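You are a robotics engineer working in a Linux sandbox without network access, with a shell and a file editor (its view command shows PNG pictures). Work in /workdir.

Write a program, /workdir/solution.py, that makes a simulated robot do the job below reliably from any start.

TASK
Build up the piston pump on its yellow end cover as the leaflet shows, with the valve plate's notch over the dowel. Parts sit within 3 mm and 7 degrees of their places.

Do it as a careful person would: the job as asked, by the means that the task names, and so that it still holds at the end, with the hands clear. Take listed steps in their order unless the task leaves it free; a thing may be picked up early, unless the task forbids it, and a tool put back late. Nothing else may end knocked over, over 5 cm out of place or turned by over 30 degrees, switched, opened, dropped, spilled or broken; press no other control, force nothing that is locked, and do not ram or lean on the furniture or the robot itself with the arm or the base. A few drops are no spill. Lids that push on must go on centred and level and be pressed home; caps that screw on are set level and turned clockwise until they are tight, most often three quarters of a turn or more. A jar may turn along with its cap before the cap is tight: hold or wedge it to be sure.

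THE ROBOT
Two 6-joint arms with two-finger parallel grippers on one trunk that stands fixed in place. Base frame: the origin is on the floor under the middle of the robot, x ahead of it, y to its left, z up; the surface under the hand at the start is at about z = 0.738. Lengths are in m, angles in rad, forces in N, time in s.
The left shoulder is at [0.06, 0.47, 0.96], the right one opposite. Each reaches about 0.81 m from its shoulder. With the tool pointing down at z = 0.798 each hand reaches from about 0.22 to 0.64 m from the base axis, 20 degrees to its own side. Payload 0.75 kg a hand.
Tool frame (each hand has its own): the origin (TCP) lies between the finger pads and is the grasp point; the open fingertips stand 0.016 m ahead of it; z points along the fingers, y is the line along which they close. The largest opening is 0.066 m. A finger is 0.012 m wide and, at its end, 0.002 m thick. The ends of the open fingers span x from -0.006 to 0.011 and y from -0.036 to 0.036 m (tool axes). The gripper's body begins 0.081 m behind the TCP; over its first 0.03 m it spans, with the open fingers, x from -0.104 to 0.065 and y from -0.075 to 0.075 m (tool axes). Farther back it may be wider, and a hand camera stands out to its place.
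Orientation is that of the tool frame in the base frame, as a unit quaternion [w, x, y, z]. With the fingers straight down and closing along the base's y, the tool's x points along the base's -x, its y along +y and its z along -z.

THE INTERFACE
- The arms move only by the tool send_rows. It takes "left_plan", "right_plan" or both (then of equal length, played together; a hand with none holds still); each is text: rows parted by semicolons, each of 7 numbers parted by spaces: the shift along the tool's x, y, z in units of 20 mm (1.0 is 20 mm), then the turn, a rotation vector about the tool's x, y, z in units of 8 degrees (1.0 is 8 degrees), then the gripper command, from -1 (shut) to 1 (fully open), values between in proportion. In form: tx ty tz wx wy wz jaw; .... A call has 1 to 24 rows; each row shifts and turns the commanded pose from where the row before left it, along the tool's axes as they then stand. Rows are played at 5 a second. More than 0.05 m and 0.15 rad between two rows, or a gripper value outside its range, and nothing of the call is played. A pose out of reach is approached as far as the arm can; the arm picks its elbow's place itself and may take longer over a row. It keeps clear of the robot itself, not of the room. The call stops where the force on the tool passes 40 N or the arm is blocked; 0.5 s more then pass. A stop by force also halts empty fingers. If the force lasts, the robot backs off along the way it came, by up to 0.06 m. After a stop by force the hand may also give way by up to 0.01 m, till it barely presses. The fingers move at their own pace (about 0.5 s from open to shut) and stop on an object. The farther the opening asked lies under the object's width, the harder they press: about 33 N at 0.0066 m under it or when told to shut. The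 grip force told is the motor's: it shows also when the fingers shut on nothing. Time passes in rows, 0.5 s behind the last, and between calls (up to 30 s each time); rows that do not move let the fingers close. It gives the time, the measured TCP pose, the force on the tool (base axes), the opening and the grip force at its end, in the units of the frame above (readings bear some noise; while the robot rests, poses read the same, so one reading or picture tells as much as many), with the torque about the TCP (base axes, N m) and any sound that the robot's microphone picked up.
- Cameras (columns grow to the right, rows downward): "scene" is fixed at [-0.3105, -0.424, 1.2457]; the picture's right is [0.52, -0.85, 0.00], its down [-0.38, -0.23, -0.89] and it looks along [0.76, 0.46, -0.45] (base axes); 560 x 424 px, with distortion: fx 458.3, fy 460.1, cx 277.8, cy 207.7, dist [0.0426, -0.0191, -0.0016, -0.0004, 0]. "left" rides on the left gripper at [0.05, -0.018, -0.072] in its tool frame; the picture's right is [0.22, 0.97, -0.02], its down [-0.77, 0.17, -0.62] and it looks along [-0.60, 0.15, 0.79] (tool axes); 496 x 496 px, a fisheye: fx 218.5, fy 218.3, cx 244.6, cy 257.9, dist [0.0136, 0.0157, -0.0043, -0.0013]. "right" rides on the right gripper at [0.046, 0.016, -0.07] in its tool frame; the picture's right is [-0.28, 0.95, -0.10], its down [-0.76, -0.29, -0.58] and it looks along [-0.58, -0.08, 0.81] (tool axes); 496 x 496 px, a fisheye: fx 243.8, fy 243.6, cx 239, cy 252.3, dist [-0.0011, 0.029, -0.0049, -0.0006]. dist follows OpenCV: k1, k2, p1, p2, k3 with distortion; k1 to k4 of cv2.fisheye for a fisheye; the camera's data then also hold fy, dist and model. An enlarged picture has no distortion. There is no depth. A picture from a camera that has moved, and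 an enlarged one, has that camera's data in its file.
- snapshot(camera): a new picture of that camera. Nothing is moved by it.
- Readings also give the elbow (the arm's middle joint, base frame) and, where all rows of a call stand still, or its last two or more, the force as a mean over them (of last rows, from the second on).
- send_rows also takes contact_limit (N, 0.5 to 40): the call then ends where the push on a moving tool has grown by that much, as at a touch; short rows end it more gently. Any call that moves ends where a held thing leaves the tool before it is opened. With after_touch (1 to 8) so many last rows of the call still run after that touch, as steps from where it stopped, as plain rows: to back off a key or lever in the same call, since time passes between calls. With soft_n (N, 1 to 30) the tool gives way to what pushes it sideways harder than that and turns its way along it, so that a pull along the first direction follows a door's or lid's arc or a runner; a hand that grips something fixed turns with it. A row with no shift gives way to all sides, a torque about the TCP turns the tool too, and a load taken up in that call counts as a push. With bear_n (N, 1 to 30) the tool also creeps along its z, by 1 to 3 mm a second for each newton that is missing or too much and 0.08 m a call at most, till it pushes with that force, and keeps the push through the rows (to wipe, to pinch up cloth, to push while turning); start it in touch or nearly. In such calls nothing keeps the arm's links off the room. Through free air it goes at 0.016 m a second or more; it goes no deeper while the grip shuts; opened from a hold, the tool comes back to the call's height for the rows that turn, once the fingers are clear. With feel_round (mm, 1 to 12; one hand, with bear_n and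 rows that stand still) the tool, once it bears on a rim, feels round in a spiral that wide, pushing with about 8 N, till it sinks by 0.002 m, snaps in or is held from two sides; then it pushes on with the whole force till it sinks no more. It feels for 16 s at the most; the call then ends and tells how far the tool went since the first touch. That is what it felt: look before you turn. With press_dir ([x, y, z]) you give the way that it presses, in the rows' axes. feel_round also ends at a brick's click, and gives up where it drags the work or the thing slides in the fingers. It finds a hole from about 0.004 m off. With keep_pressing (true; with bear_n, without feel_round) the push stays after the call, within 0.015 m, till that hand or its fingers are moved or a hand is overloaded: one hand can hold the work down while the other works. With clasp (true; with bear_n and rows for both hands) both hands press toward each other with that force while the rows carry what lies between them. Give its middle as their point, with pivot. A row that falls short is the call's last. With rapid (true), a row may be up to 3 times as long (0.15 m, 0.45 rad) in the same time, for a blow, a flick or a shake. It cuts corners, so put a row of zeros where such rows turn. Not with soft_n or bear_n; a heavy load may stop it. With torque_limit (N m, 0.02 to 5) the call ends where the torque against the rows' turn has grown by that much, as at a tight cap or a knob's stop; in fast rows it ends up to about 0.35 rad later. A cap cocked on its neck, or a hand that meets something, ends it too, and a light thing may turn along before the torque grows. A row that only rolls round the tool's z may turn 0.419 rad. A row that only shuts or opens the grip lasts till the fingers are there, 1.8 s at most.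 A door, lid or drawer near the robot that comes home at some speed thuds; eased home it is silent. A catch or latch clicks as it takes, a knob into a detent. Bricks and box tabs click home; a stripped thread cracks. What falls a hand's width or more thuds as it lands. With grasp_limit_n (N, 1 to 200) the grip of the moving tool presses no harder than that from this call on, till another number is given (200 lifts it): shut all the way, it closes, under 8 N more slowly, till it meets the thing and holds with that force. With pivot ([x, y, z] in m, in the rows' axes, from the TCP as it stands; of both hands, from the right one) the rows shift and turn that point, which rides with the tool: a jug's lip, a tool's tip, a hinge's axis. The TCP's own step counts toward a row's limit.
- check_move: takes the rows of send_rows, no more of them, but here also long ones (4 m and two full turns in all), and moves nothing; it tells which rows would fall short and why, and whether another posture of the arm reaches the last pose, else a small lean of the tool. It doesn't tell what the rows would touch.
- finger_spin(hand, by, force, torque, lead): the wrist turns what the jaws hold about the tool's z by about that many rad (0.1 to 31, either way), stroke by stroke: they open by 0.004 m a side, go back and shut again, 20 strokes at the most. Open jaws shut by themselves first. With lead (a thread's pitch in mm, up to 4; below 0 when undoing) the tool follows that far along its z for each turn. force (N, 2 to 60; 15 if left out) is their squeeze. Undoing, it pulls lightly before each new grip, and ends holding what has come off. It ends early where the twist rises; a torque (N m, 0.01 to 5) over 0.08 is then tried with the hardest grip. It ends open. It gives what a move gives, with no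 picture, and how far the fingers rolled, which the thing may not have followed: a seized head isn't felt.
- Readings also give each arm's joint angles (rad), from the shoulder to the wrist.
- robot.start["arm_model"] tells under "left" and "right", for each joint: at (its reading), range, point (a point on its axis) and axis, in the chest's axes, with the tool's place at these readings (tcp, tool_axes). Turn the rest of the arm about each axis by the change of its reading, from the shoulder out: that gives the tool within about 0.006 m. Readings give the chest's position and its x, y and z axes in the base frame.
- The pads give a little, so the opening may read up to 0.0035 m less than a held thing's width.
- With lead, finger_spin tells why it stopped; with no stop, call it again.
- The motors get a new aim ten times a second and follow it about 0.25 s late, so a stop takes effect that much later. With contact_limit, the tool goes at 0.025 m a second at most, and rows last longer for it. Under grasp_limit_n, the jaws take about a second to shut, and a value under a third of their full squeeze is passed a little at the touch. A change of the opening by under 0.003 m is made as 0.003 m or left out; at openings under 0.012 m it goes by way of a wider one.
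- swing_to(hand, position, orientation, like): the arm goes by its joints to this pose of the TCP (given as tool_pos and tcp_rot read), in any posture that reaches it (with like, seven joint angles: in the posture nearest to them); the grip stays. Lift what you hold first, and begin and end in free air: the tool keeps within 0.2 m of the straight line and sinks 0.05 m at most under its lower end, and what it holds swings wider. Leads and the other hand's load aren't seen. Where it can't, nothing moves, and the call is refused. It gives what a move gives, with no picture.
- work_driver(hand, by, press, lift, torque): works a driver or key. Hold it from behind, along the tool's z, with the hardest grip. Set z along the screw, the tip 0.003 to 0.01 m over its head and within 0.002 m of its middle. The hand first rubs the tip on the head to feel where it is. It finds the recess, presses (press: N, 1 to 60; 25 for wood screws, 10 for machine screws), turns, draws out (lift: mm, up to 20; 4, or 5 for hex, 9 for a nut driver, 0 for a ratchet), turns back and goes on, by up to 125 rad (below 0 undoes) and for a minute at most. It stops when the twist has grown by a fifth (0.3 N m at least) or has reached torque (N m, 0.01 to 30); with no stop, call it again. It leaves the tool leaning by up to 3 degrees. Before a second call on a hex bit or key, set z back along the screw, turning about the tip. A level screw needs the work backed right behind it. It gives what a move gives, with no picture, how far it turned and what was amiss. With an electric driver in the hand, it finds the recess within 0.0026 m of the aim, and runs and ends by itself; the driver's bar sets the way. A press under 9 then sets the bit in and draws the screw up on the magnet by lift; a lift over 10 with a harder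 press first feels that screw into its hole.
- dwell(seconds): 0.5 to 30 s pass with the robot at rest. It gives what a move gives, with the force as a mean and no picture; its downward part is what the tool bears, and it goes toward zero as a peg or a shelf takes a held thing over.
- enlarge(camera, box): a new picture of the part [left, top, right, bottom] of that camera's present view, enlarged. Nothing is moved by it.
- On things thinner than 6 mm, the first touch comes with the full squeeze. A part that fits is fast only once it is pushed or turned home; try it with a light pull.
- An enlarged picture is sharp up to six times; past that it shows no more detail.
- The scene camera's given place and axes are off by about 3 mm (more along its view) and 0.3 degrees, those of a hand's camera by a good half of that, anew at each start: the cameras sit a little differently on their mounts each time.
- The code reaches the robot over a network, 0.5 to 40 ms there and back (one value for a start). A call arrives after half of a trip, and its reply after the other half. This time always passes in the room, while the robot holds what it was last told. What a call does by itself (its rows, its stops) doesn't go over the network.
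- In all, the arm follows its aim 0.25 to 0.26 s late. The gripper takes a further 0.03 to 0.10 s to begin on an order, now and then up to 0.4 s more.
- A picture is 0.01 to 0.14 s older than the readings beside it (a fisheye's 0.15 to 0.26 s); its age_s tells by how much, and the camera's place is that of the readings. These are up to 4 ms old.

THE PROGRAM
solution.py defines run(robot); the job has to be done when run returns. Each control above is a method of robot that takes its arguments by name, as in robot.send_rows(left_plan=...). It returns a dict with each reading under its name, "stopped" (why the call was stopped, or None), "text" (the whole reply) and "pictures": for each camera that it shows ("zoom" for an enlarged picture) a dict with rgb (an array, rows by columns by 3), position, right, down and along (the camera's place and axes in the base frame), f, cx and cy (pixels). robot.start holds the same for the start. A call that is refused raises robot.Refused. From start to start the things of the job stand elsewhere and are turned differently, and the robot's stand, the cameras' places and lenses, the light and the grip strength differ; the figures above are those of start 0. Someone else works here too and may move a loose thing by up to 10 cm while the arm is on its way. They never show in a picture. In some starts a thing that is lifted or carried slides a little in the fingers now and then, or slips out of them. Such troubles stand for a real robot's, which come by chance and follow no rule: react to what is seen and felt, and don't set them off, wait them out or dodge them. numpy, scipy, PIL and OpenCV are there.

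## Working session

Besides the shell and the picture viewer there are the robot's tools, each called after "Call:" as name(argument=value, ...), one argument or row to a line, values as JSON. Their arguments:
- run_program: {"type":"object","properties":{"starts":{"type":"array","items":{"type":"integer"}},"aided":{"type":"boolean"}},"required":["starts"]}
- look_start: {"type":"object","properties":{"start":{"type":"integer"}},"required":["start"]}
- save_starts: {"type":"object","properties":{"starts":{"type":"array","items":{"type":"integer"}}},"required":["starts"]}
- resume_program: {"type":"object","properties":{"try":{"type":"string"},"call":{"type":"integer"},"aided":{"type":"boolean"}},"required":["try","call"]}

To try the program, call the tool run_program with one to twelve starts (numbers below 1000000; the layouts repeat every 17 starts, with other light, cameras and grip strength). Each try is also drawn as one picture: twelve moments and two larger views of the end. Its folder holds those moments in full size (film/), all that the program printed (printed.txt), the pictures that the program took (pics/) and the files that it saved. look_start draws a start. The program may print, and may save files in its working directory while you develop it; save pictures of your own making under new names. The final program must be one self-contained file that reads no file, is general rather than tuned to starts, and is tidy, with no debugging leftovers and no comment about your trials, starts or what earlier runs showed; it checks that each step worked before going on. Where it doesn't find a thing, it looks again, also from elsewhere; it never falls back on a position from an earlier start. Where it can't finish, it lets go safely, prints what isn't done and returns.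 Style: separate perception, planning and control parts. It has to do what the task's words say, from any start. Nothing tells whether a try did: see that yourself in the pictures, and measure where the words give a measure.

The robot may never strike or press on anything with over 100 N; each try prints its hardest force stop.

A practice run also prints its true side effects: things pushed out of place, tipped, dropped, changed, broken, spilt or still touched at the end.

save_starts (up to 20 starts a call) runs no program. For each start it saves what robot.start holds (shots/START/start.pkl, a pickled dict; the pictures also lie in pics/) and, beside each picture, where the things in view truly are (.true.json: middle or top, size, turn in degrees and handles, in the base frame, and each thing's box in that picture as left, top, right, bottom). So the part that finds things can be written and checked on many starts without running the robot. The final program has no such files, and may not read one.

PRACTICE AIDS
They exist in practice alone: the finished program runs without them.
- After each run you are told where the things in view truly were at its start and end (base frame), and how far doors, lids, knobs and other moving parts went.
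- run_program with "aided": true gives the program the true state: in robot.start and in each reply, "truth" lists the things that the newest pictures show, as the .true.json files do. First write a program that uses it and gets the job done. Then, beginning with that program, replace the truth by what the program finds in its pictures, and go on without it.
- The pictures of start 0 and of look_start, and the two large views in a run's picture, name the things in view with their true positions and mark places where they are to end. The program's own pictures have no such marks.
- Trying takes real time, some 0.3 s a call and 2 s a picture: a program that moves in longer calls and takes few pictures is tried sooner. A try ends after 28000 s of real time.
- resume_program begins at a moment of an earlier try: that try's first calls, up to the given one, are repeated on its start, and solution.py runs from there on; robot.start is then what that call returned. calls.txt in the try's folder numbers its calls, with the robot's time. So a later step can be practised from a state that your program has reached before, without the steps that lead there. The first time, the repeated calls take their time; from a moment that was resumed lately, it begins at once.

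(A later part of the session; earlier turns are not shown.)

```bash
cd /workdir; cat src/40_bench.py src/50_planning.py
```

```text
# ------------------------------------------------------------------------------------------------
# Perception: what stands on the bench
# ------------------------------------------------------------------------------------------------

GOOD_FIT, SURE_FIT, CERTAIN_FIT = 0.5, 0.6, 0.72
LIKELY_MATCH = 0.42


@dataclass(eq=False)
class Thing:
    kind: Kind
    pose: np.ndarray
    level: float = None     # height of its top over the table, if it stands upright on something known
    fitted: bool = False
    mark: Landmark = None

    @property
    def top(self):
        return self.pose[:3, 3]

    @property
    def on_pedestal(self):
        return abs((self.level or 0) - self.kind.height - BOARD_SIZE[2] - ON_PEDESTAL) < MM

    @property
    def solid(self):
        if self.kind is COVER:
            return Solid(self.pose, COVER.height, half=(0.064, 0.056))
        return Solid(self.pose, self.kind.height, self.kind.radius)


class Bench:
    """The robot's knowledge of the parts, kept up to date by looking at them."""

    def __init__(self, calibration):
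        self.calibration = calibration
        self.chart = Chart()
        self.things = []
        self.last_seen = {}
        self.fixtures = []
        self.standing_hand = []

    def all(self, kind, fitted=None):
        return [t for t in self.things if t.kind is kind and fitted in (None, t.fitted)]

    def lacks(self, kind):
        return len(self.all(kind)) < ORDER.count(kind)

    def lose(self, thing):
        """Notes that a thing is no longer where it was."""
        self.things.remove(thing)
        self.last_seen[thing.kind] = thing.top

    def lost_near(self, kind, place):
        return self.lacks(kind) and kind in self.last_seen and norm((self.last_seen[kind] - place)[:2]) < 0.04

    def solids(self, without=None):
        table = Solid(upright(self.calibration.table * UP), 0.2, 2.0)
        return [table, *self.fixtures, *self.standing_hand, *(t.solid for t in self.things if t is not without)]

    def heights_round(self, thing, place):
        """The heights of all that would be under a part at that place, or close beside it."""
        solids = [*self.fixtures[:2], *(t.solid for t in self.things if t is not thing)]
        return [self.calibration.table, *(s.pose[2, 3] for s in solids if s.aside(place) < thing.kind.radius + 6 * MM)]

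    def view(self, arm, kind, pose, reach):
        """An enlarged view of a part near a pose, with the held part and taller neighbours masked."""
        view = arm.zoom(pose, kind.radius + reach, kind.relief)
        if view:
            to_camera = inverse(self.calibration.camera(view.stance))
            mirrored = 1.5 * MM if kind is SPRING else 0.0
            for thing in self.things:
                top = arm.tool @ arm.hold if thing is arm.held else thing.pose
                above = top[2, 3] - pose[2, 3]
                if above > 3 * MM and thing.kind is not COVER and level_distance(top, pose) < 0.15:
                    view.hide_cylinder(to_camera @ top, thing.kind.radius + mirrored, min(thing.kind.height, above))
        return view

    def measure(self, arm, kind, pose, reach, yaws=None, lifts=(0.0,), tilt=LEVEL):
        """A good fit of a part near that pose, or None."""
        view = self.view(arm, kind, pose, reach)
        if view is None:
            return None
        guess = inverse(self.calibration.camera(view.stance)) @ pose
        fit = locate(view, kind, guess, reach, all_yaws(kind, 4 * DEG) if yaws is None else yaws, lifts, tilt)
        return fit if fit and fit.quality > GOOD_FIT else None

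    def pose_of(self, fit, guess=None, spread=None):
        """A fit's pose in the base frame, blended with a guess if one is given."""
        camera = self.calibration.camera(fit.stance)
        return camera @ (fit.pose if guess is None else fit.blend(inverse(camera) @ guess, spread))

    def level_of(self, thing, fit):
        """How badly a fit agrees with the likeliest support at its place, and the top's height on that one."""
        kind, table, place = thing.kind, self.calibration.table, self.pose_of(fit)[:3, 3]
        feet = [(0.0, max((kind.radius - 3 * MM - solid.aside(place) for solid in self.fixtures[:2]), default=0))]
        for solid, berth in zip(self.fixtures, (ON_PEDESTAL, IN_RACK)):
            feet += [(solid.height + rise, solid.aside(place)) for rise in {0, berth * (kind.berth == berth)}]
        feet += [(other.top[2] - table, 0) for other in self.things
                 if other.kind.wide and other is not thing and other.solid.aside(place) < 0]
        doubt = (0.0032 + 0.12 * MM / kind.radius) * norm(fit.pose[:3, 3]) + 0.2 * MM
        return min((np.hypot((table + foot + kind.height - place[2]) / doubt, np.clip(conflict / (4 * MM), 0, 3)),
                    foot + kind.height) for foot, conflict in feet)

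    def record(self, thing, fit, stays=1.2 * MM):
        """Takes in a fit of an upright thing; farther off than `stays`, it has been moved."""
        seen, mark = self.pose_of(fit), thing.mark
        spread = spread_of(0.05, 0.3 * MM, 0.15 * DEG, 0.2)
        guess = upright([*seen[:2, 3], self.calibration.table + thing.level], yaw_of(seen))
        seen = self.pose_of(fit, guess, spread) if stays < 0.01 else seen
        if (mark is None or abs(mark.level - thing.level) > MM or level_distance(seen, mark.pose) > stays
                or abs(wrap(yaw_of(seen) - mark.state[3])) * thing.kind.radius > stays):
            thing.mark = Landmark(np.append(seen[:3, 3], yaw_of(seen)), thing.level)
        self.calibration.add(fit, thing.mark)
        thing.pose = self.pose_of(fit, thing.mark.pose, spread)

    def record_loose(self, thing, fit):
        """Takes in a fit of a loose thing, which may lie askew or on something unknown."""
        disagreement, thing.level = self.level_of(thing, fit)
        if disagreement > 4 or tilt_of(self.pose_of(fit)) > 3 * DEG:
            thing.pose, thing.level, thing.mark = self.pose_of(fit), None, None
        else:
            self.record(thing, fit, stays=4 * MM)

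    def observe(self, arm, thing, reach=8 * MM):
        """Looks at a thing again; tells whether it is there."""
        kind, before = thing.kind, thing.pose
        fit = self.measure(arm, kind, before, reach) if thing.level else None
        if not thing.fitted and (fit is None or fit.quality < CERTAIN_FIT):
            other = self.measure(arm, kind, before, reach, lifts=(-8 * MM, 0, 8 * MM),
                                 tilt=ASKEW if kind.wide else LEVEL)
            if fit is None or other and other.quality > fit.quality + 0.15:
                fit = other
        if fit:
            (self.record if thing.fitted else self.record_loose)(thing, fit)
        if kind is COVER and level_distance(thing.pose, before) > 2 * MM:
            self.carry([part for part in self.things if part.fitted and part is not thing], before, thing.pose)
        return fit is not None

    def observe_rotor(self, arm):
        """Looks at the fitted retainer together with the pistons in it; tells whether it is there."""
        retainer, count = self.all(RETAINER)[0], len(self.all(PISTON, fitted=True))
        guess = shifted(retainer.pose, (PISTON.seated - RETAINER.seated) * UP)
        yaws = np.arange(-24, 25, 3) * DEG
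        fit = (self.measure(arm, ROTORS[count], guess, 6 * MM, yaws)
               or self.measure(arm, ROTORS[count], guess, 0.014, yaws, tilt=ASKEW))
        if fit:
            seen = self.pose_of(fit, guess, spread_of(0.05, 0.3 * MM, 0.15 * DEG, 0.5))
            self.set_rotor(upright([*seen[:2, 3], retainer.top[2]], yaw_of(seen)))
        return fit is not None

    def set_rotor(self, pose):
        """Gives the fitted retainer a new pose; the pistons in it go along."""
        retainer = self.all(RETAINER)[0]
        self.carry([retainer, *self.all(PISTON, fitted=True)], retainer.pose, pose)

    @staticmethod
    def carry(things, before, after):
        """Lets upright things go along with the motion from one upright pose to another."""
        for thing in things:
            pose = after @ inverse(before) @ thing.pose
            thing.pose, thing.mark = upright(pose[:3, 3], yaw_of(pose)), None

    def find_over(self, arm, thing, seat, highest):
        """Looks for a part on its seat and up to that far straight over it; tells whether it is there."""
        before = thing.pose
        for tilt in (LEVEL, ASKEW) if thing.kind.wide else (LEVEL,):
            for height in np.arange(0, highest + 4 * MM, 7 * MM):
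                thing.pose = shifted(seat, height * UP)
                fit = self.measure(arm, thing.kind, thing.pose, 4 * MM + height / 20, lifts=(0, 3.5 * MM), tilt=tilt)
                if fit:
                    thing.pose = self.pose_of(fit, upright(thing.top, yaw_of(self.pose_of(fit))),
                                              spread_of(0.8 * MM + height / 15, 0.02, tilt, 0.5))
                    return True
        thing.pose = before
        return False

    def observe_held(self, arm):
        """Measures how the held part sits in the fingers; tells whether it was seen."""
        kind, mount = arm.held.kind, self.calibration.mount(arm.hand)
        view = arm.zoom(arm.tool @ arm.hold, kind.radius + 7 * MM, kind.relief)
        yaws = np.arange(-20, 21, 4) * DEG if kind.symmetry else [0.0]
        fit = locate(view, kind, inverse(mount) @ arm.hold, 7 * MM, yaws, (0, -4 * MM),
                     (0.3 if kind.slender else 4) * DEG)
        if fit is None or fit.quality < GOOD_FIT:
            return False
        arm.hold = mount @ fit.pose
        return True

    def survey(self, arm):
        """A plain picture, which also goes into the chart."""
        view = arm.snapshot()
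        self.chart.add(view, self.calibration.camera(view.stance), self.calibration.table)
        return view

    def scan(self, arm, kinds):
        """Adds the parts of those kinds that stand under the hand's camera and are not yet known."""
        view = self.survey(arm)
        camera, table = self.calibration.camera(view.stance), self.calibration.table
        for kind in kinds:
            for thing in self.things if kind not in self.last_seen else []:
                view.hide_cylinder(inverse(camera) @ thing.pose, thing.kind.radius + MM, thing.kind.height)
            planes = [inverse(camera) @ upright([*camera[:2, 3], table + foot + kind.height])
                      for foot in (3 * MM, 22 * MM)]
            found = [c for plane in planes for c in candidates(view, kind, plane, 0.7 * (camera[2, 3] - table), 24)]
            tried, misses = [], 0
            for score, pose in sorted(found, key=lambda candidate: -candidate[0]):
                if score < LIKELY_MATCH or misses == 7 or not self.lacks(kind):
                    break
                place, ray = camera @ pose, pose[:3, 3] / norm(pose[:3, 3])
                sight = np.linspace(place[:3, 3] + 0.015 * UP, camera[:3, 3], 30)
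                known = apply(inverse(camera), [thing.top for thing in self.things])
                if (all(norm(np.cross(pose[:3, 3], other)) > kind.radius for other in tried)
                        and norm(np.cross(known, ray), axis=1).min() > 0.012
                        and view.shows(apply(pose, cylinder_points(kind.radius, 0, 1))).mean() > 0.8
                        and all(solid.distances(sight).min() > 0 for solid in self.solids())):
                    tried.append(ray)
                    misses += not self.identify(arm, kind, place)

    def identify(self, arm, kind, place):
        """Looks closely whether a part of that kind is near a pose, and adds it if so."""
        fallen = kind.wide and kind in self.last_seen
        lifts = self.calibration.table + np.array([0, 8, 17, 30]) * MM + kind.height - place[2, 3]
        fit = self.measure(arm, kind, place, 5 * MM, lifts=lifts, tilt=ASKEW if fallen else LEVEL)
        thing = Thing(kind, place)
        if fit and fit.quality > SURE_FIT and (self.level_of(thing, fit)[0] < 2.6
                                               or fallen and fit.quality > CERTAIN_FIT):
            self.things.append(thing)
            self.record_loose(thing, fit)
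        return thing in self.things


# ------------------------------------------------------------------------------------------------
# Planning
# ------------------------------------------------------------------------------------------------

def box_points(x, y, z, spacing=15):
    """Points on the faces of a box whose limits are given in mm."""
    limits = np.array([x, y, z])
    ticks = [np.linspace(low, high, int((high - low) / spacing) + 2) for low, high in limits]
    points = np.array(list(itertools.product(*ticks)))
    return points[((points == limits[:, 0]) | (points == limits[:, 1])).any(1)] * MM


GRIPPER_BOXES = [((-30, 30), (-75, 75), (-100, -70)), ((-113, -57), (-23, 23), (-125, -95)),
                 ((40, 68), (-35, 35), (-92, -68))]
GRIPPER_BODY = np.vstack([box_points(*box) for box in GRIPPER_BOXES])
ROBOT_BODY = [Solid(upright((0, 0, 0.838)), 0.3, half=(0.176, 0.7)),
              *(Solid(upright((*chain.shoulder[:2], top)), top - 0.8, radius)
                for chain in CHAINS.values() for top, radius in ((0.877, 0.141), (1.1, 0.11)))]


def hand_points(opening):
    """Points on the surface of the hand, in the tool frame."""
    backs = np.array([0, 2, 4, 7, 10, 14, 18, 24, 30, 38, 46, 56, 66, 76]) * MM
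    sections = np.array([finger_section(back, opening, side) for back in backs for side in (-1, 1)])
    between = [share * sections + (1 - share) * sections[:, [1, 0, 3, 2]] for share in (1, 2 / 3)]
    return np.vstack([np.reshape(between, (-1, 3)), GRIPPER_BODY])


def hand_solids(tool):
    """A hand that stands wide open, as an obstacle for the other."""
    wrist = ((-35, 35), (-40, 40), (-240, -100))
    fingers = [(x, sorted(side * np.array(y)), z) for side in (-1, 1)
               for x, y, z in (((-6, 13), (29, 36), (-5, 16)), ((-30, 24), (29, 56), (-70, -5)))]
    solids = []
    for box in np.array([*GRIPPER_BOXES, wrist, *fingers]) * MM:
        size = box[:, 1] - box[:, 0]
        solids.append(Solid(tool @ upright([*box[:2].mean(1), box[2, 1]]), size[2], half=tuple(size[:2] / 2)))
    return solids


def clearance(tool, points, solids):
    """The room left round points of the tool frame; less of it counts far from the fingertips."""
    placed = apply(tool, points)
    doubt = 0.03 * norm(points - FINGER_END * UP, axis=1)
    return min((solid.distances(placed) - doubt).min() for solid in solids)


def shortfall(margin, comfortable):
    """A cost that grows as a margin shrinks, and is endless once the margin is used up."""
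    margin = np.asarray(margin) / comfortable
    return np.inf if margin.min() < 0 else float((np.maximum(1 - margin, 0)**2).sum())


def grip_pose(depth, heading, lean):
    """The tool pose, in a part's frame, whose fingers end at its axis and that deep under its top."""
    rotation = tool_rotation(heading, lean)
    corners = finger_section(0.0, 0.0, 1)[:2] @ rotation.T
    share = np.clip(0.5 - 0.7 * lean, 0.1, 0.9)
    beyond = np.interp(lean / DEG, [48, 60], [0, 4 * MM])
    pad = (1 - share) * corners[0] + share * corners[1] - beyond * direction(heading)
    return make_pose(rotation, -np.array([pad[0], pad[1], corners[:, 2].min() + depth]))


@dataclass
class Station:
    """A place where the fingers close or open on a part, and what they need there."""

    pose: np.ndarray      # the part's
    depth: float
    opening: float
    rise: float           # the hand comes and goes straight over this height
    solids: list
    load: float = 0.0

    def __post_init__(self):
        self.top = self.pose[:3, 3]
        self.solids = [solid for solid in self.solids if solid.distances(self.top[None])[0] < 0.2]
        self.points = hand_points(self.opening)

    def grip(self, heading, lean, height=0.0):
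        return shifted(with_yaw(self.pose, 0) @ grip_pose(self.depth, heading, lean), height * UP)


@dataclass
class Plan:
    hand: str
    lean: float
    pick_heading: float
    place_heading: float
    cost: float


class Planner:
    """Chooses grips and paths."""

    LOWER = np.array([-2.6, -1.7, 0.5, -2.6, 0.25, -2.97])
    UPPER = np.array([2.6, 1.18, 2.95, 2.6, 2.12, 2.97])
    COMFORT = np.array([[0.2, 0.1, 0.8, 0.5, 0.25, 0.12], [0.2, 0.1, 0.3, 0.5, 0.25, 0.12]])
    SPINS = np.arange(5, 360, 10) * DEG
    LEANS = np.array([0, 10, 20, 27, 33, 39, 44, 49, 55]) * DEG
    LIKED_LEAN = 30 * DEG
    LONGEST_SPAN = 0.597
    LIFTING_TORQUE = 10.9    # the most under which a shoulder still rises
    OPEN_HAND = hand_points(FULL_OPENING)

    def __init__(self, calibration):
        self.calibration = calibration

    def strain(self, hand, tool):
        """A cost for nearing the joints' limits or the robot's own body."""
        joints = self.calibration.joints(hand, tool)
        cost = shortfall([joints - self.LOWER, self.UPPER - joints], self.COMFORT)
        if np.isfinite(cost) and tool[0, 3] < 0.4:
            points = apply(CHAINS[hand].forward(joints), self.OPEN_HAND)
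            cost += shortfall(min(part.distances(points).min() for part in ROBOT_BODY) - 8 * MM, 0.015)
        return cost

    def overload(self, hand, tool, load):
        """By how much torque the shoulder would be too weak to lift that load."""
        torques = CHAINS[hand].weight_torques(self.calibration.joints(hand, tool, load), load)
        return max(torques[1] - self.LIFTING_TORQUE, 0)

    def station_cost(self, hand, station, heading, lean):
        tool = station.grip(heading, lean)
        cost = self.strain(hand, shifted(tool, station.rise * UP))
        if np.isfinite(cost):
            cost += self.strain(hand, tool) + 1.5 * self.overload(hand, tool, station.load)
        if np.isfinite(cost):
            cost += 3 * shortfall(clearance(tool, station.points, station.solids) + 1.5 * MM, 9 * MM)
        return cost

    def can_reach(self, hand, station):
        """Whether that hand has an easy grip at a station."""
        bearing = CHAINS[hand].bearing(station.top)
        return any(self.station_cost(hand, station, bearing + spin, lean) < 2
                   for lean, spin in itertools.product(self.LEANS[3:7], self.SPINS))

    def plan(self, pick, place, hands, symmetry):
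        """The best way to take a part from one station to another, or None.

        With a symmetry, the part has to end with the second station's yaw or one that comes to the same.
        """
        found, turn = [], yaw_of(place.pose) - yaw_of(pick.pose)
        for hand, lean in itertools.product(hands, self.LEANS):
            pick_bearing, place_bearing = (CHAINS[hand].bearing(station.top) for station in (pick, place))
            starts = {}
            for end_spin in self.SPINS:
                heading = place_bearing + end_spin
                end_cost = self.station_cost(hand, place, heading, lean)
                if not np.isfinite(end_cost):
                    continue
                spins = self.SPINS if not symmetry else (
                    heading - turn - pick_bearing + np.arange(symmetry) * TURN / symmetry) % TURN
                for spin in spins:
                    if spin not in starts:
                        starts[spin] = self.station_cost(hand, pick, pick_bearing + spin, lean)
                    cost = (starts[spin] + end_cost + 0.15 * abs(spin - end_spin)
                            + 0.1 * abs(wrap(end_spin)) + 5 * (lean - self.LIKED_LEAN)**2)
                    if np.isfinite(cost):
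                        found.append(Plan(hand, lean, pick_bearing + spin, heading, cost))
        for plan in sorted(found, key=lambda plan: plan.cost)[:60]:
            poses = self.sweep(plan.hand, pick.grip(plan.pick_heading, plan.lean, pick.rise),
                               place.grip(plan.place_heading, plan.lean, place.rise))
            if all(np.isfinite(self.strain(plan.hand, tool)) for tool in poses):
                return plan
        return None

    def drag(self, hand, start, load, points, solids):
        """Poses that slide a load, the way with most room, to where the shoulder can lift it."""
        inward = CHAINS[hand].bearing(start[:3, 3]) + np.pi
        options = []
        for angle in np.arange(-60, 61, 20) * DEG:
            poses = [start]
            while self.overload(hand, poses[-1], load + 0.02) and len(poses) < 40:
                poses.append(shifted(poses[-1], 4 * MM * direction(inward + angle)))
            room = min(clearance(tool, points, solids) for tool in poses[len(poses) // 4:])
            options.append((min(room, 0.015) - 0.2 * MM * len(poses), poses))
        return max(options, key=lambda option: option[0])[1]

    def steadying_grip(self, hand, station, stroke):
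        """The heading and lean of a low grip that can turn a part clockwise by a stroke, ending there."""
        bearing = CHAINS[hand].bearing(station.top)

        def cost(grip):
            heading, lean = grip
            return (sum(self.station_cost(hand, station, heading + back, lean) for back in (0, stroke / 2, stroke))
                    + 2 * (heading - bearing) - 3 * lean)

        best = min(itertools.product(bearing - np.arange(30, 56, 5) * DEG, np.arange(52, 70, 4) * DEG), key=cost)
        return best if np.isfinite(cost(best)) else None

    def viewpoint(self, hand, eye, solids, spin=0.35, lean=35 * DEG):
        """A tool pose that puts the camera at the eye, as near that spin and lean as may be."""
        offset = self.calibration.mount(hand)[:3, 3]
        bearing = CHAINS[hand].bearing(eye)
        options = itertools.product(np.arange(0, 0.2, 0.02), [spin % TURN, *self.SPINS], [lean, *self.LEANS])
        for back, turn, slant in sorted(options, key=lambda o: 12 * o[0] + abs(o[1] - spin % TURN)
                                        + 2.5 * abs(o[2] - lean)):
            rotation = tool_rotation(bearing + turn, slant)
            tool = make_pose(rotation, eye - back * direction(bearing) - rotation @ offset)
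            if self.strain(hand, tool) < 0.6 and clearance(tool, self.OPEN_HAND, solids) > 0.02:
                return tool
        return None

    def within_reach(self, hand, tool):
        """The pose, drawn toward the shoulder as far as the arm's length calls for."""
        bearing, distance, height = CHAINS[hand].wrist(tool)
        excess = distance - np.sqrt(self.LONGEST_SPAN**2 - height**2)
        return shifted(tool, -max(excess, 0) * direction(bearing))

    def within_bend(self, hand, tool):
        """The pose, tipped about the fingers as far as the wrist's limit calls for."""
        for _ in range(4):
            joints = self.calibration.joints(hand, tool)
            if (excess := joints[4] - self.UPPER[4]) <= 0:
                break
            tipping = to_pose([0, 0, 0, *(-excess * CHAINS[hand].screws(joints)[3:, 4])])
            tool = make_pose((tipping @ tool)[:3, :3], tool[:3, 3])
        return tool

    @staticmethod
    def sweep(hand, start, end):
        """Poses that swing the wrist round the shoulder and keep what the hand holds upright."""
        chain = CHAINS[hand]
        ends, slants = [], []
        for tool in (start, end):
            wrist = chain.wrist(tool)
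            roll = chain.side * chain.solve(tool)[5]
            spin = np.pi - roll + wrap(heading_of(tool) - wrist[0] - np.pi + roll)
            ends.append(np.append(wrist, spin))
            slants.append(make_pose(rot_z(-heading_of(tool)) @ tool[:3, :3]))
        change, slant = ends[1] - ends[0], to_motion(inverse(slants[0]) @ slants[1])
        length = norm(change * [0.6, 1, 1, 0.25]) + 0.25 * norm(slant)
        poses = []
        for share in np.linspace(0, 1, int(length / 0.02) + 2):
            bearing, distance, height, spin = ends[0] + share * change
            rotation = rot_z(bearing + spin) @ (slants[0] @ to_pose(share * slant))[:3, :3]
            wrist = chain.shoulder + distance * direction(bearing) + height * UP
            poses.append(make_pose(rotation, wrist + chain.HAND * rotation[:, 2]))
        return poses

    def route(self, hand, start, end, points, solids):
        """Legs from start to end: up, across as low as is safe, and down."""
        best_room, legs = -np.inf, None
        if level_distance(start, end) > 0.06:
            solids = [*solids, *ROBOT_BODY, Solid(upright((self.calibration.table + 0.05) * UP), 0.2, 2.0)]
        for cruise in min(start[2, 3], end[2, 3]) + np.arange(0, 0.3, 0.015):
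            first, last = (self.within_reach(hand, shifted(tool, (cruise - tool[2, 3]) * UP))
                           if cruise > tool[2, 3] + 3 * MM else tool for tool in (start, end))
            across = [self.within_bend(hand, tool) for tool in self.sweep(hand, first, last)]
            wanted = min(0.018, 0.005 + 0.002 * len(across))
            room = np.inf
            for tool in across:
                room = min(room, clearance(tool, points, solids))
                if room <= best_room:
                    break
            if room > best_room:
                best_room = room
                legs = [leg for leg in (straight(start, first), across, straight(last, end)) if leg]
            if room > wanted:
                break
        return legs


def straight(start, end):
    """Poses on the straight way between two poses; none if they are the same."""
    motion = to_motion(inverse(start) @ end)
    if norm(motion) < 1e-9:
        return []
    count = int(max(norm(motion[:3]) / 0.01, norm(motion[3:]) / 0.08)) + 2
    return [start @ to_pose(share * motion) for share in np.linspace(0, 1, count)]
```

```bash
cd /workdir; tail -n 22 src/20_parts.py; head -n 14 src/30_views.py; cat src/55_pump.py src/60_control.py src/65_mover.py
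```

```text
PISTON = Kind("piston", 7.5 * MM, 55 * MM,
              [arc(7.05, bevel=0.4), arc(5.2, polarity=-1), arc(4.37, polarity=1)],
              IN_RACK, mass=0.04, tint=1, grip_depth=7 * MM, seated=82 * MM)
THRUST = Kind("thrust plate", 29 * MM, 10 * MM, [arc(28.45, bevel=0.45), arc(9.5, bevel=-1.5)],
              ON_PEDESTAL, hole=8 * MM, mass=0.18, grip_depth=11.5 * MM, seated=92 * MM)


def rotor(count):
    """The retainer with that many pistons home in it; its frame lies level with their heads."""
    holes = [arc(6.25, -5, bore / MM, bevel=-0.38) for bore in BORES[count:]]
    heads = [arc(radius, 0, bore / MM, polarity=polarity)
             for bore in BORES[:count] for radius, polarity in ((5.2, -1), (4.37, 1))]
    return Kind("retainer plate", 29 * MM, 10 * MM, [np.vstack([arc(28.5, -5, bevel=0.4), *holes, *heads])])


ROTORS = [rotor(count) for count in range(8)]
ORDER = [VALVE, SHAFT, BARREL, SPRING, GUIDE, RETAINER, *[PISTON] * 7, THRUST]
MOST_DISTINCT_FIRST = [VALVE, RETAINER, BARREL, THRUST, PISTON, SPRING, GUIDE, SHAFT]

BOARD_SIZE = (0.19, 0.27, 0.009)
RACK_SIZE = (0.096, 0.176, 0.03)
LEAFLET_STAND, LEAFLET_HEIGHT, LEAFLET_SLOPE = (0.193, 0.42), 0.297, 63 * DEG


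# ------------------------------------------------------------------------------------------------
# Perception: pictures and edge fitting
# ------------------------------------------------------------------------------------------------

LEVEL, ASKEW = 0.5 * DEG, 9 * DEG


def sample(image, pixels):
    """Bilinear samples of an image at a 2-D array of pixel positions; zero outside."""
    return cv2.remap(image, pixels.astype(np.float32), None, cv2.INTER_LINEAR)




class Pump:
    """Where the parts belong, given those that are fitted so far."""

    BEARING_DEPTH = 11 * MM    # the shaft has some play, and leans about a point that far under the cover's face

    def __init__(self, bench):
        self.bench = bench

    def part(self, kind):
        return self.bench.all(kind, fitted=True)[0]

    def to_do(self):
        """The kinds of the parts that are still to be fitted, in their order."""
        return ORDER[sum(thing.fitted for thing in self.bench.things if thing.kind is not COVER):]

    def guides(self, kind):
        """The fitted parts that a part has to be lined up with."""
        kinds = {VALVE: [], SHAFT: [], RETAINER: [SHAFT, BARREL], PISTON: []}.get(kind, [SHAFT])
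        return [self.part(other) for other in (COVER, *kinds)]

    def seat(self, kind):
        """The pose in which the next part of that kind belongs."""
        cover = self.part(COVER)
        if kind is PISTON:
            position = apply(self.part(RETAINER).pose, BORES[len(self.bench.all(PISTON, fitted=True))])
        elif kind in (VALVE, SHAFT):
            position = cover.top
        else:
            share = (self.mouth(kind) + self.BEARING_DEPTH) / (SHAFT.seated + self.BEARING_DEPTH)
            position = cover.top + share * (self.part(SHAFT).top - cover.top)
        yaw = yaw_of(self.part(BARREL).pose if kind is RETAINER else cover.pose)
        return upright([*position[:2], cover.top[2] + kind.seated], yaw)

    def height_of(self, thing):
        """How far a part that comes next is over its seat."""
        return thing.top[2] - self.seat(thing.kind)[2, 3]

    def occupant(self, kind):
        """The part of that kind that rests over the next seat and does not count as fitted, or None."""
        return next((thing for thing in self.bench.all(kind, fitted=False)
                     if level_distance(thing.pose, self.seat(kind)) < 9 * MM), None)

    def is_started(self, thing):
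        """Whether a part is a piston whose tip has entered the barrel."""
        tip = PISTON.seated - PISTON.height
        return thing.kind is PISTON and tip + self.height_of(thing) < BARREL.seated - 5 * MM

    def is_home(self, thing):
        kind, seat = thing.kind, self.seat(thing.kind)
        if kind is VALVE and (abs(wrap(yaw_of(thing.pose) - yaw_of(seat))) > 6 * DEG
                              or level_distance(thing.pose, seat) > 1.5 * MM):
            return False
        return (self.height_of(thing) < {VALVE: 1.1, PISTON: 1.3, SPRING: 5}.get(kind, 2.6) * MM
                and tilt_of(thing.pose) < 6 * DEG)

    def accept(self, thing):
        """Counts a part that is home as fitted."""
        thing.pose = upright(thing.top - self.height_of(thing) * UP, yaw_of(thing.pose))
        thing.level, thing.fitted = COVER.height + thing.kind.seated, True

    def finished_solids(self):
        cover = self.part(COVER).pose
        return [Solid(shifted(cover, kind.seated * UP), kind.seated, kind.radius) for kind in (SHAFT, THRUST)]

    @staticmethod
    def leeway(kind):
        """How well a part has to be lined up before it is lowered."""
        return {VALVE: 1.0, BARREL: 2.0, RETAINER: 0.9, PISTON: 1.2}.get(kind, 1.3) * MM

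    @staticmethod
    def mouth(kind):
        """How high over the cover's face a part first meets what guides it."""
        return {VALVE: 6 * MM, SHAFT: 3.5 * MM, RETAINER: GUIDE.seated, PISTON: RETAINER.seated}.get(kind, SHAFT.seated)

    def entry(self, kind):
        """How far over its seat a part is then."""
        return self.mouth(kind) + kind.height - kind.seated

    @staticmethod
    def hover(kind):
        """How far over its seat a part has to be to move freely over the pump."""
        tallest = VALVE.seated if kind in (VALVE, SHAFT) else SHAFT.seated
        return tallest + 0.014 + kind.height - kind.seated

    @staticmethod
    def release(kind):
        """How far over its seat a part is let go; the fingers have no room between the pistons' heads."""
        return 12 * MM if kind is PISTON else 0.0

    def station(self, kind):
        return Station(shifted(self.seat(kind), self.release(kind) * UP), kind.grip_depth,
                       min(2 * kind.radius + 8 * MM, FULL_OPENING), self.hover(kind) - self.release(kind),
                       self.bench.solids(self.occupant(kind)), kind.mass)


# ------------------------------------------------------------------------------------------------
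# Control
# ------------------------------------------------------------------------------------------------

class Failed(Exception):
    """A step did not work."""


class Hopeless(Failed):
    """Trying again would not help."""


def read_tool(reply, hand):
    w, *axis = np.array(reply[hand + "_tcp_rot"]) / norm(reply[hand + "_tcp_rot"])
    cross = skew(axis)
    return make_pose(np.eye(3) + 2 * w * cross + 2 * cross @ cross, reply[hand + "_tool_pos"])


class Slack:
    """Learns how far each joint's aim has to lead it.

    The lead is a slow drift, a sag under weight, friction against the way it goes, and an
    offset that comes anew whenever the robot is asked for another orientation.
    """

    FRICTION = np.array([4.5, 13, 7, 1.5, 1.5, 1.5]) * 1e-3
    OFFSET = np.array([2, 3, 4.5, 5, 5, 5]) * 1e-3
    NOISE = np.array([0.9, 2, 1.6, 1.5, 1.5, 1.5]) * 1e-3

    def __init__(self):
        self.terms = np.outer(self.FRICTION, [0, 0, 1, 0])
        self.covariance = np.array([np.diag([0.01, 0.004, 0.3 * f, 0])**2 for f in self.FRICTION])

    def lead(self, torques, ways):
        return self.terms[:, 0] + self.terms[:, 1] * torques + self.terms[:, 2] * ways + self.terms[:, 3]

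    def doubt(self):
        self.covariance[:, 0, 0] += 0.008**2

    def renew_offset(self):
        self.terms[:, 3] = self.covariance[:, 3] = self.covariance[:, :, 3] = 0
        self.covariance[:, 3, 3] = self.OFFSET**2

    def learn(self, leads, torques, ways, travel):
        for joint, (terms, covariance) in enumerate(zip(self.terms, self.covariance)):
            covariance[0, 0] += 0.004**2 * travel
            covariance[3, 3] += (0.5 * self.NOISE[joint])**2
            features = np.array([1, torques[joint], ways[joint], 1])
            surprise = leads[joint] - terms @ features
            if ways[joint]:
                gain = covariance @ features / (features @ covariance @ features + self.NOISE[joint]**2)
                terms += gain * surprise
                covariance -= np.outer(gain, features @ covariance)
                terms[2] = max(terms[2], 0.2 * self.FRICTION[joint])
            else:
                terms[3] += surprise - np.clip(surprise, -terms[2], terms[2])


class Arm:
    """Moves one arm to true poses, works its gripper and takes its pictures."""

    ROW_SHIFT, ROW_TURN = 0.04, 0.13
    LEAST_MOVE = 0.0007
    IDLE_COST = np.array([150, 400, 200])
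    STIFFNESS = np.array([210, 210, 200, 65, 70, 20])
    PRESS_GAIN = 550
    PRECISION = spread_of(0.25 * MM, 1.0 * MM, 0.7 * DEG, 1.0 * DEG)

    def __init__(self, robot, hand, calibration):
        self.robot, self.hand, self.calibration = robot, hand, calibration
        self.chain = CHAINS[hand]
        self.slack = Slack()
        self.jaw = 1.0
        self.held = None    # the thing in the fingers
        self.hold = None    # its pose in the tool frame
        self.lens = Lens(robot.start["pictures"][hand])
        self._read(robot.start)
        self.aim = self.joints

    @property
    def load(self):
        return self.held.kind.mass if self.held else 0.0

    @property
    def stance(self):
        return Stance(self.hand, self.joints, self.load)

    @property
    def tool(self):
        return self.calibration.tool(self.stance)

    @property
    def camera(self):
        return self.calibration.camera(self.stance)

    @property
    def foot(self):
        """The middle of the held part's lower end, in the tool frame."""
        return apply(self.hold, -self.held.kind.height * UP)

    @property
    def grips(self):
        """Whether the fingers stand as far apart as the held part is wide."""
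        return -5.5 * MM < self.opening - 2 * self.held.kind.radius < 1.5 * MM

    def _read(self, reply):
        """Takes the joint angles that agree best with all of the rounded readings."""
        joints = np.delete(np.array(reply[self.hand + "_joint angles"], float), 2)
        back = inverse(self.chain.forward(joints))
        weights = np.array([10, 10, 10, 1, 1, 1])
        rows = np.vstack([adjoint(back) @ self.chain.screws(joints) * weights[:, None], np.eye(6)])
        wanted = np.append(to_motion(back @ read_tool(reply, self.hand)) * weights, np.zeros(6))
        self.joints = joints + np.linalg.lstsq(rows, wanted, rcond=None)[0]
        self.opening = reply[self.hand + "_width"]
        self.upward_force = reply[self.hand + "_ft_force"][2]

    def _call(self, control, **arguments):
        try:
            return getattr(self.robot, control)(**arguments)
        except self.robot.Refused as refusal:
            raise Failed(str(refusal)) from refusal

    def _rows(self, start, end, jaw):
        motion = to_motion(inverse(self.chain.forward(start)) @ self.chain.forward(end))
        if norm(motion[:3]) > 0.049 or norm(motion[3:]) > 0.148:
            middle = (start + end) / 2
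            return self._rows(start, middle, jaw) + self._rows(middle, end, jaw)
        return [" ".join(f"{v:.6f}" for v in (*motion[:3] / 0.02, *motion[3:] / (8 * DEG), jaw))]

    def _send(self, aims, jaws=None):
        """Plays one row for each set of joint aims."""
        rows = []
        for aim, jaw in zip(aims, [self.jaw] * len(aims) if jaws is None else jaws):
            aim = np.clip(self.aim + wrap(aim - self.aim), Chain.LOWER, Chain.UPPER)
            rows += self._rows(self.aim, aim, jaw)
            self.aim, self.jaw = aim, jaw
        for first in range(0, len(rows), 24):
            reply = self._call("send_rows", **{self.hand + "_plan": "; ".join(rows[first:first + 24])})
            self._read(reply)
            if reply["stopped"] or "out of reach" in reply["text"]:
                self.aim = self.joints
                self.slack.doubt()
                raise Failed(reply["stopped"] or "the arm cannot go there")

    def _lead(self, joints, ways):
        return self.slack.lead(self.chain.weight_torques(joints, self.load), ways)

    def _push_torques(self, joints, force):
        return self.chain.weight_torques(joints, force / 9.81) - self.chain.weight_torques(joints, 0)

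    def _drive(self, aims, ways, free=True):
        """Plays the aims and, in free air, learns from where the joints end."""
        before = self.joints
        self._send(aims)
        if free:
            self.slack.learn(self.aim - self.joints, self.chain.weight_torques(self.joints, self.load),
                             ways * (abs(self.joints - before) > self.LEAST_MOVE), norm(self.joints - before))

    def _joints_for(self, tool):
        return self.calibration.joints(self.hand, tool, self.load)

    def follow(self, poses, speed=1.0):
        """Moves through the poses, starting and ending gently."""
        steps = [to_motion(inverse(a) @ b) for a, b in zip(poses, poses[1:])]
        rows = np.cumsum([0] + [max(norm(s[:3]) / self.ROW_SHIFT, norm(s[3:]) / self.ROW_TURN)
                                for s in steps]) / speed
        count = int(rows[-1]) + 3
        pace = np.minimum(np.minimum(np.arange(count), np.arange(count)[::-1]) + 1, 3)
        marks = np.append(0, np.cumsum(pace)) * rows[-1] / pace.sum()
        knots = np.unwrap([self._joints_for(tool) for tool in poses], axis=0)
        path = np.column_stack([np.interp(marks, rows, column) for column in knots.T])
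        change = np.diff(path, axis=0)
        ways = np.sign(change) * (abs(change) > self.LEAST_MOVE)
        self.slack.renew_offset()
        self._drive([joints + self._lead(joints, way) for joints, way in zip(path[1:], ways)], ways[-1])

    def bear(self, poses, force):
        """Plays one row for each pose while the hand presses down with about that force."""
        aims = []
        for joints in map(self._joints_for, poses):
            torques = self._push_torques(joints, force)
            aims.append(joints + torques / self.STIFFNESS + self._lead(joints, np.clip(torques, -1, 1)))
        self._send(aims)

    def _best_shift(self, goal, point):
        """The shift of the aim that brings the point (in the tool frame) nearest to the goal.

        While one of the first three joints is held by friction, the wrist alone answers a shift,
        and tips the tool. Returns the shift, the way each joint goes, and the motion left over.
        """
        tool = self.tool
        wrist = apply(tool, -Chain.HAND * UP)
        screws = adjoint(upright(-wrist)) @ self.chain.screws(self._joints_for(tool))
        axes, carry = screws[3:, :3], screws[:3, :3]
        sliding = np.vstack([carry, np.zeros((3, 3))]) / self.PRECISION[:, None]
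        stuck = np.vstack([skew(apply(tool, point) - wrist) @ axes, -axes]) / self.PRECISION[:, None]
        wanted = np.append(-self.miss(goal, point), to_motion(goal @ inverse(tool))[3:]) / self.PRECISION
        low, high = ((self.joints + self._lead(self.joints, way) - self.aim)[:3] for way in (-1, 1))
        options = []
        for ways in map(np.array, itertools.product((-1, 0, 1), repeat=3)):
            change = np.where(ways > 0, high, low) * abs(ways)
            effect = np.vstack([np.where(ways, sliding, stuck), np.diag(np.where(ways, 1, self.IDLE_COST))])
            change += np.linalg.lstsq(effect, np.append(wanted - stuck @ change, np.zeros(3)), rcond=None)[0]
            idle = np.clip(change, low, high)
            left = wanted - sliding @ (change - idle) - stuck @ idle
            doubt = 0.2 * (sliding - stuck) * idle**2 / (high - low)
            moves = np.append(change - idle, -np.linalg.solve(screws[3:, 3:], axes @ change))
            options.append((left @ left + (doubt**2).sum(), carry @ change, np.sign(moves), left * self.PRECISION))
        return min(options, key=lambda option: option[0])[1:]

    def step(self, goal, point, free=True, push=0.0):
        """One short move toward a pose, keeping up a downward push; the aim is turned only if need be."""
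        if norm(self.miss(goal, point)[:2]) > 0.025:
            raise Failed("the arm does not follow")
        shift, ways, left = self._best_shift(goal, point)
        count = int(norm(self.miss(goal, point)) / (4 * MM if free else 2 * MM)) + 1
        shares = np.append(np.arange(1, count + 1) / count, 1)
        if norm(left[3:]) < 1.3 * DEG and abs(left[2]) < 2.5 * MM:
            aims = [self.chain.solve(shifted(self.chain.forward(self.aim), share * shift)) for share in shares]
        else:
            change = wrap(self._joints_for(goal) - self.joints)
            ways = np.sign(change)
            self.slack.renew_offset()
            lead = self._lead(self.joints, ways) + self._push_torques(self.joints, push) / self.STIFFNESS
            aims = [self.joints + share * change + lead for share in shares]
        self._drive(aims, ways, free)

    def placing(self, pose, heading, symmetry):
        """The tool pose that gives the held part a pose, with a heading near the given one."""
        turn = wrap(heading - heading_of(inverse(with_yaw(pose, 0)) @ pose @ inverse(self.hold)))
        if symmetry:
            turn -= wrap(turn, TURN / symmetry)
        return pose @ upright((0, 0, 0), turn) @ inverse(self.hold)

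    def miss(self, goal, point):
        return apply(self.tool, point) - apply(goal, point)

    def approach(self, goal, point, tolerance):
        """Comes down onto a pose in free air, and again from higher while the point ends too far aside."""
        for rise in np.array([0, 14, 14, 14, 14, 14]) * MM:
            if rise:
                self.step(shifted(goal, rise * UP), point)
            for height in np.array([36, 24, 14, 9, 5.5, 3, 1, 0]) * MM:
                if self.miss(goal, point)[2] > height + 0.7 * MM:
                    self.step(shifted(goal, height * UP), point)
                *aside, above = self.miss(goal, point)
                if above < 1.7 * MM and norm(aside) < tolerance:
                    return
                if above > height + 0.011:
                    raise Failed("something is in the way")
            tolerance *= 1.1

    def lower(self, goal, point, stride, force=6.0):
        """Goes down until the point is at the goal or something bears that force; returns the height left."""
        stalls, unloaded = 0, self.upward_force
        while (left := self.miss(goal, point)[2]) > 0.8 * MM:
            push = self.upward_force - unloaded
            if stalls > 5 or push > force + (0 if stalls > 1 else 8):
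                break
            drop = min(stride, 0.6 * left + 1.2 * MM, left + 0.3 * MM) + min(stalls, 2) * 1.5 * MM
            self.step(shifted(goal, (left - drop) * UP), point, False, max(push - 1, 0))
            stalls = stalls + 1 if left - self.miss(goal, point)[2] < 0.6 * MM else 0
        return left

    def press(self, goal, point, limit):
        """Pushes straight down, harder while the point lags, up to a force; returns the height left."""
        force, trim = 0.0, np.zeros(2)
        while (left := self.miss(goal, point)[2]) > 0 and force < limit:
            height = max(left - 5 * MM, -2.5 * MM)
            self.bear([shifted(goal, [*trim, height])], force)
            *aside, above = self.miss(goal, point)
            force = max(force + self.PRESS_GAIN * (above - height), 0)
            trim = 0.8 * trim - 0.7 * (aside - np.clip(aside, -0.8 * MM, 0.8 * MM))
        self.bear([self.tool] * 2, 0.0)
        return left

    def lift(self, height, point, gentle=0.0):
        """Goes straight up, in short corrected steps over the first, gentle part of the way."""
        start = self.tool
        for rise in np.linspace(0, gentle, int(gentle / 0.011) + 2)[1:] if gentle else []:
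            self.step(shifted(start, rise * UP), point, free=False)
        if height > gentle + 2 * MM:
            self.follow(straight(self.tool, shifted(start, height * UP)), 0.4)

    def settle(self):
        """Waits until the arm has stopped creeping."""
        for _ in range(4):
            before = self.tool
            self._send([self.aim])
            if norm(self.tool[:3, 3] - before[:3, 3]) < 0.35 * MM:
                return

    def set_opening(self, opening, rows=1):
        """Opens or closes the fingers over that many rows and waits for them."""
        jaw = float(np.clip(2 * opening / FULL_OPENING - 1, -1, 1))
        if abs(jaw - self.jaw) > 0.01:
            now = np.clip(2 * self.opening / FULL_OPENING - 1, -1, 1)
            jaws = [*np.linspace(now, jaw, rows + 1)[1:], jaw]
            self._send([self.aim] * len(jaws), jaws)

    def _view(self, picture, plane):
        tool = camera_pose(picture) @ inverse(self.calibration.nominal_mounts[self.hand])
        stance = Stance(self.hand, self.chain.solve(tool), self.load)
        return View(picture, stance, self.calibration.mount(self.hand), self.opening,
                    inverse(self.calibration.camera(stance)) @ plane)

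    def snapshot(self):
        picture = self._call("snapshot", camera=self.hand)["pictures"][self.hand]
        return self._view(picture, upright(self.calibration.table * UP))

    def zoom(self, pose, radius, depth):
        """An enlarged view of a disc and that depth under it; None if it is out of the picture."""
        local = inverse(self.camera) @ pose
        if local[2, 3] < np.cos(Lens.FIELD) * norm(local[:3, 3]):
            return None
        box = self.lens.box_round(apply(local, cylinder_points(radius, depth)))
        picture = self._call("enlarge", camera=self.hand, box=box)["pictures"]["zoom"]
        return self._view(picture, pose @ upright(-depth * UP))


class Mover:
    """Takes one arm at a time to places over the bench, while the other waits at its own side."""

    def __init__(self, robot, bench, planner):
        self.bench, self.planner = bench, planner
        self.arms = {hand: Arm(robot, hand, bench.calibration) for hand in SIDE}
        self.parked = set()

    def _go(self, arm, goal, speed=1.0):
        points = hand_points(arm.opening)
        if arm.held:
            kind = arm.held.kind
            points = np.vstack([points, apply(arm.hold, cylinder_points(kind.radius, kind.height, 3))])
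        for leg in self.planner.route(arm.hand, arm.tool, goal, points, self.bench.solids(arm.held)):
            arm.follow(leg, speed)

    def _viewpoint(self, arm, place, height, spin, lean):
        eye = np.array([*place[:2], self.bench.calibration.table + height])
        tool = self.planner.viewpoint(arm.hand, eye, self.bench.solids(), -spin * SIDE[arm.hand], lean)
        if tool is None:
            raise Failed("there is no place to look from")
        return tool

    def park(self, arm):
        if arm.hand not in self.parked:
            self._go(arm, self._viewpoint(arm, [0.40, -0.42 * SIDE[arm.hand]], 0.33, 0.35, 30 * DEG))
            self.parked.add(arm.hand)

    def travel(self, arm, goal, speed=1.0):
        self.park(self.arms[OTHER[arm.hand]])
        self.parked.discard(arm.hand)
        self._go(arm, goal, speed)

    def look_from(self, arm, place, height, spin=0.35, lean=25 * DEG):
        """Brings the empty hand's camera over a place, that high over the table."""
        self.travel(arm, self._viewpoint(arm, place, height, spin, lean))
        arm.set_opening(FULL_OPENING)
        arm.settle()

    def nearest_arm(self, place):
        return self.arms["left" if place[1] > 0 else "right"]
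```

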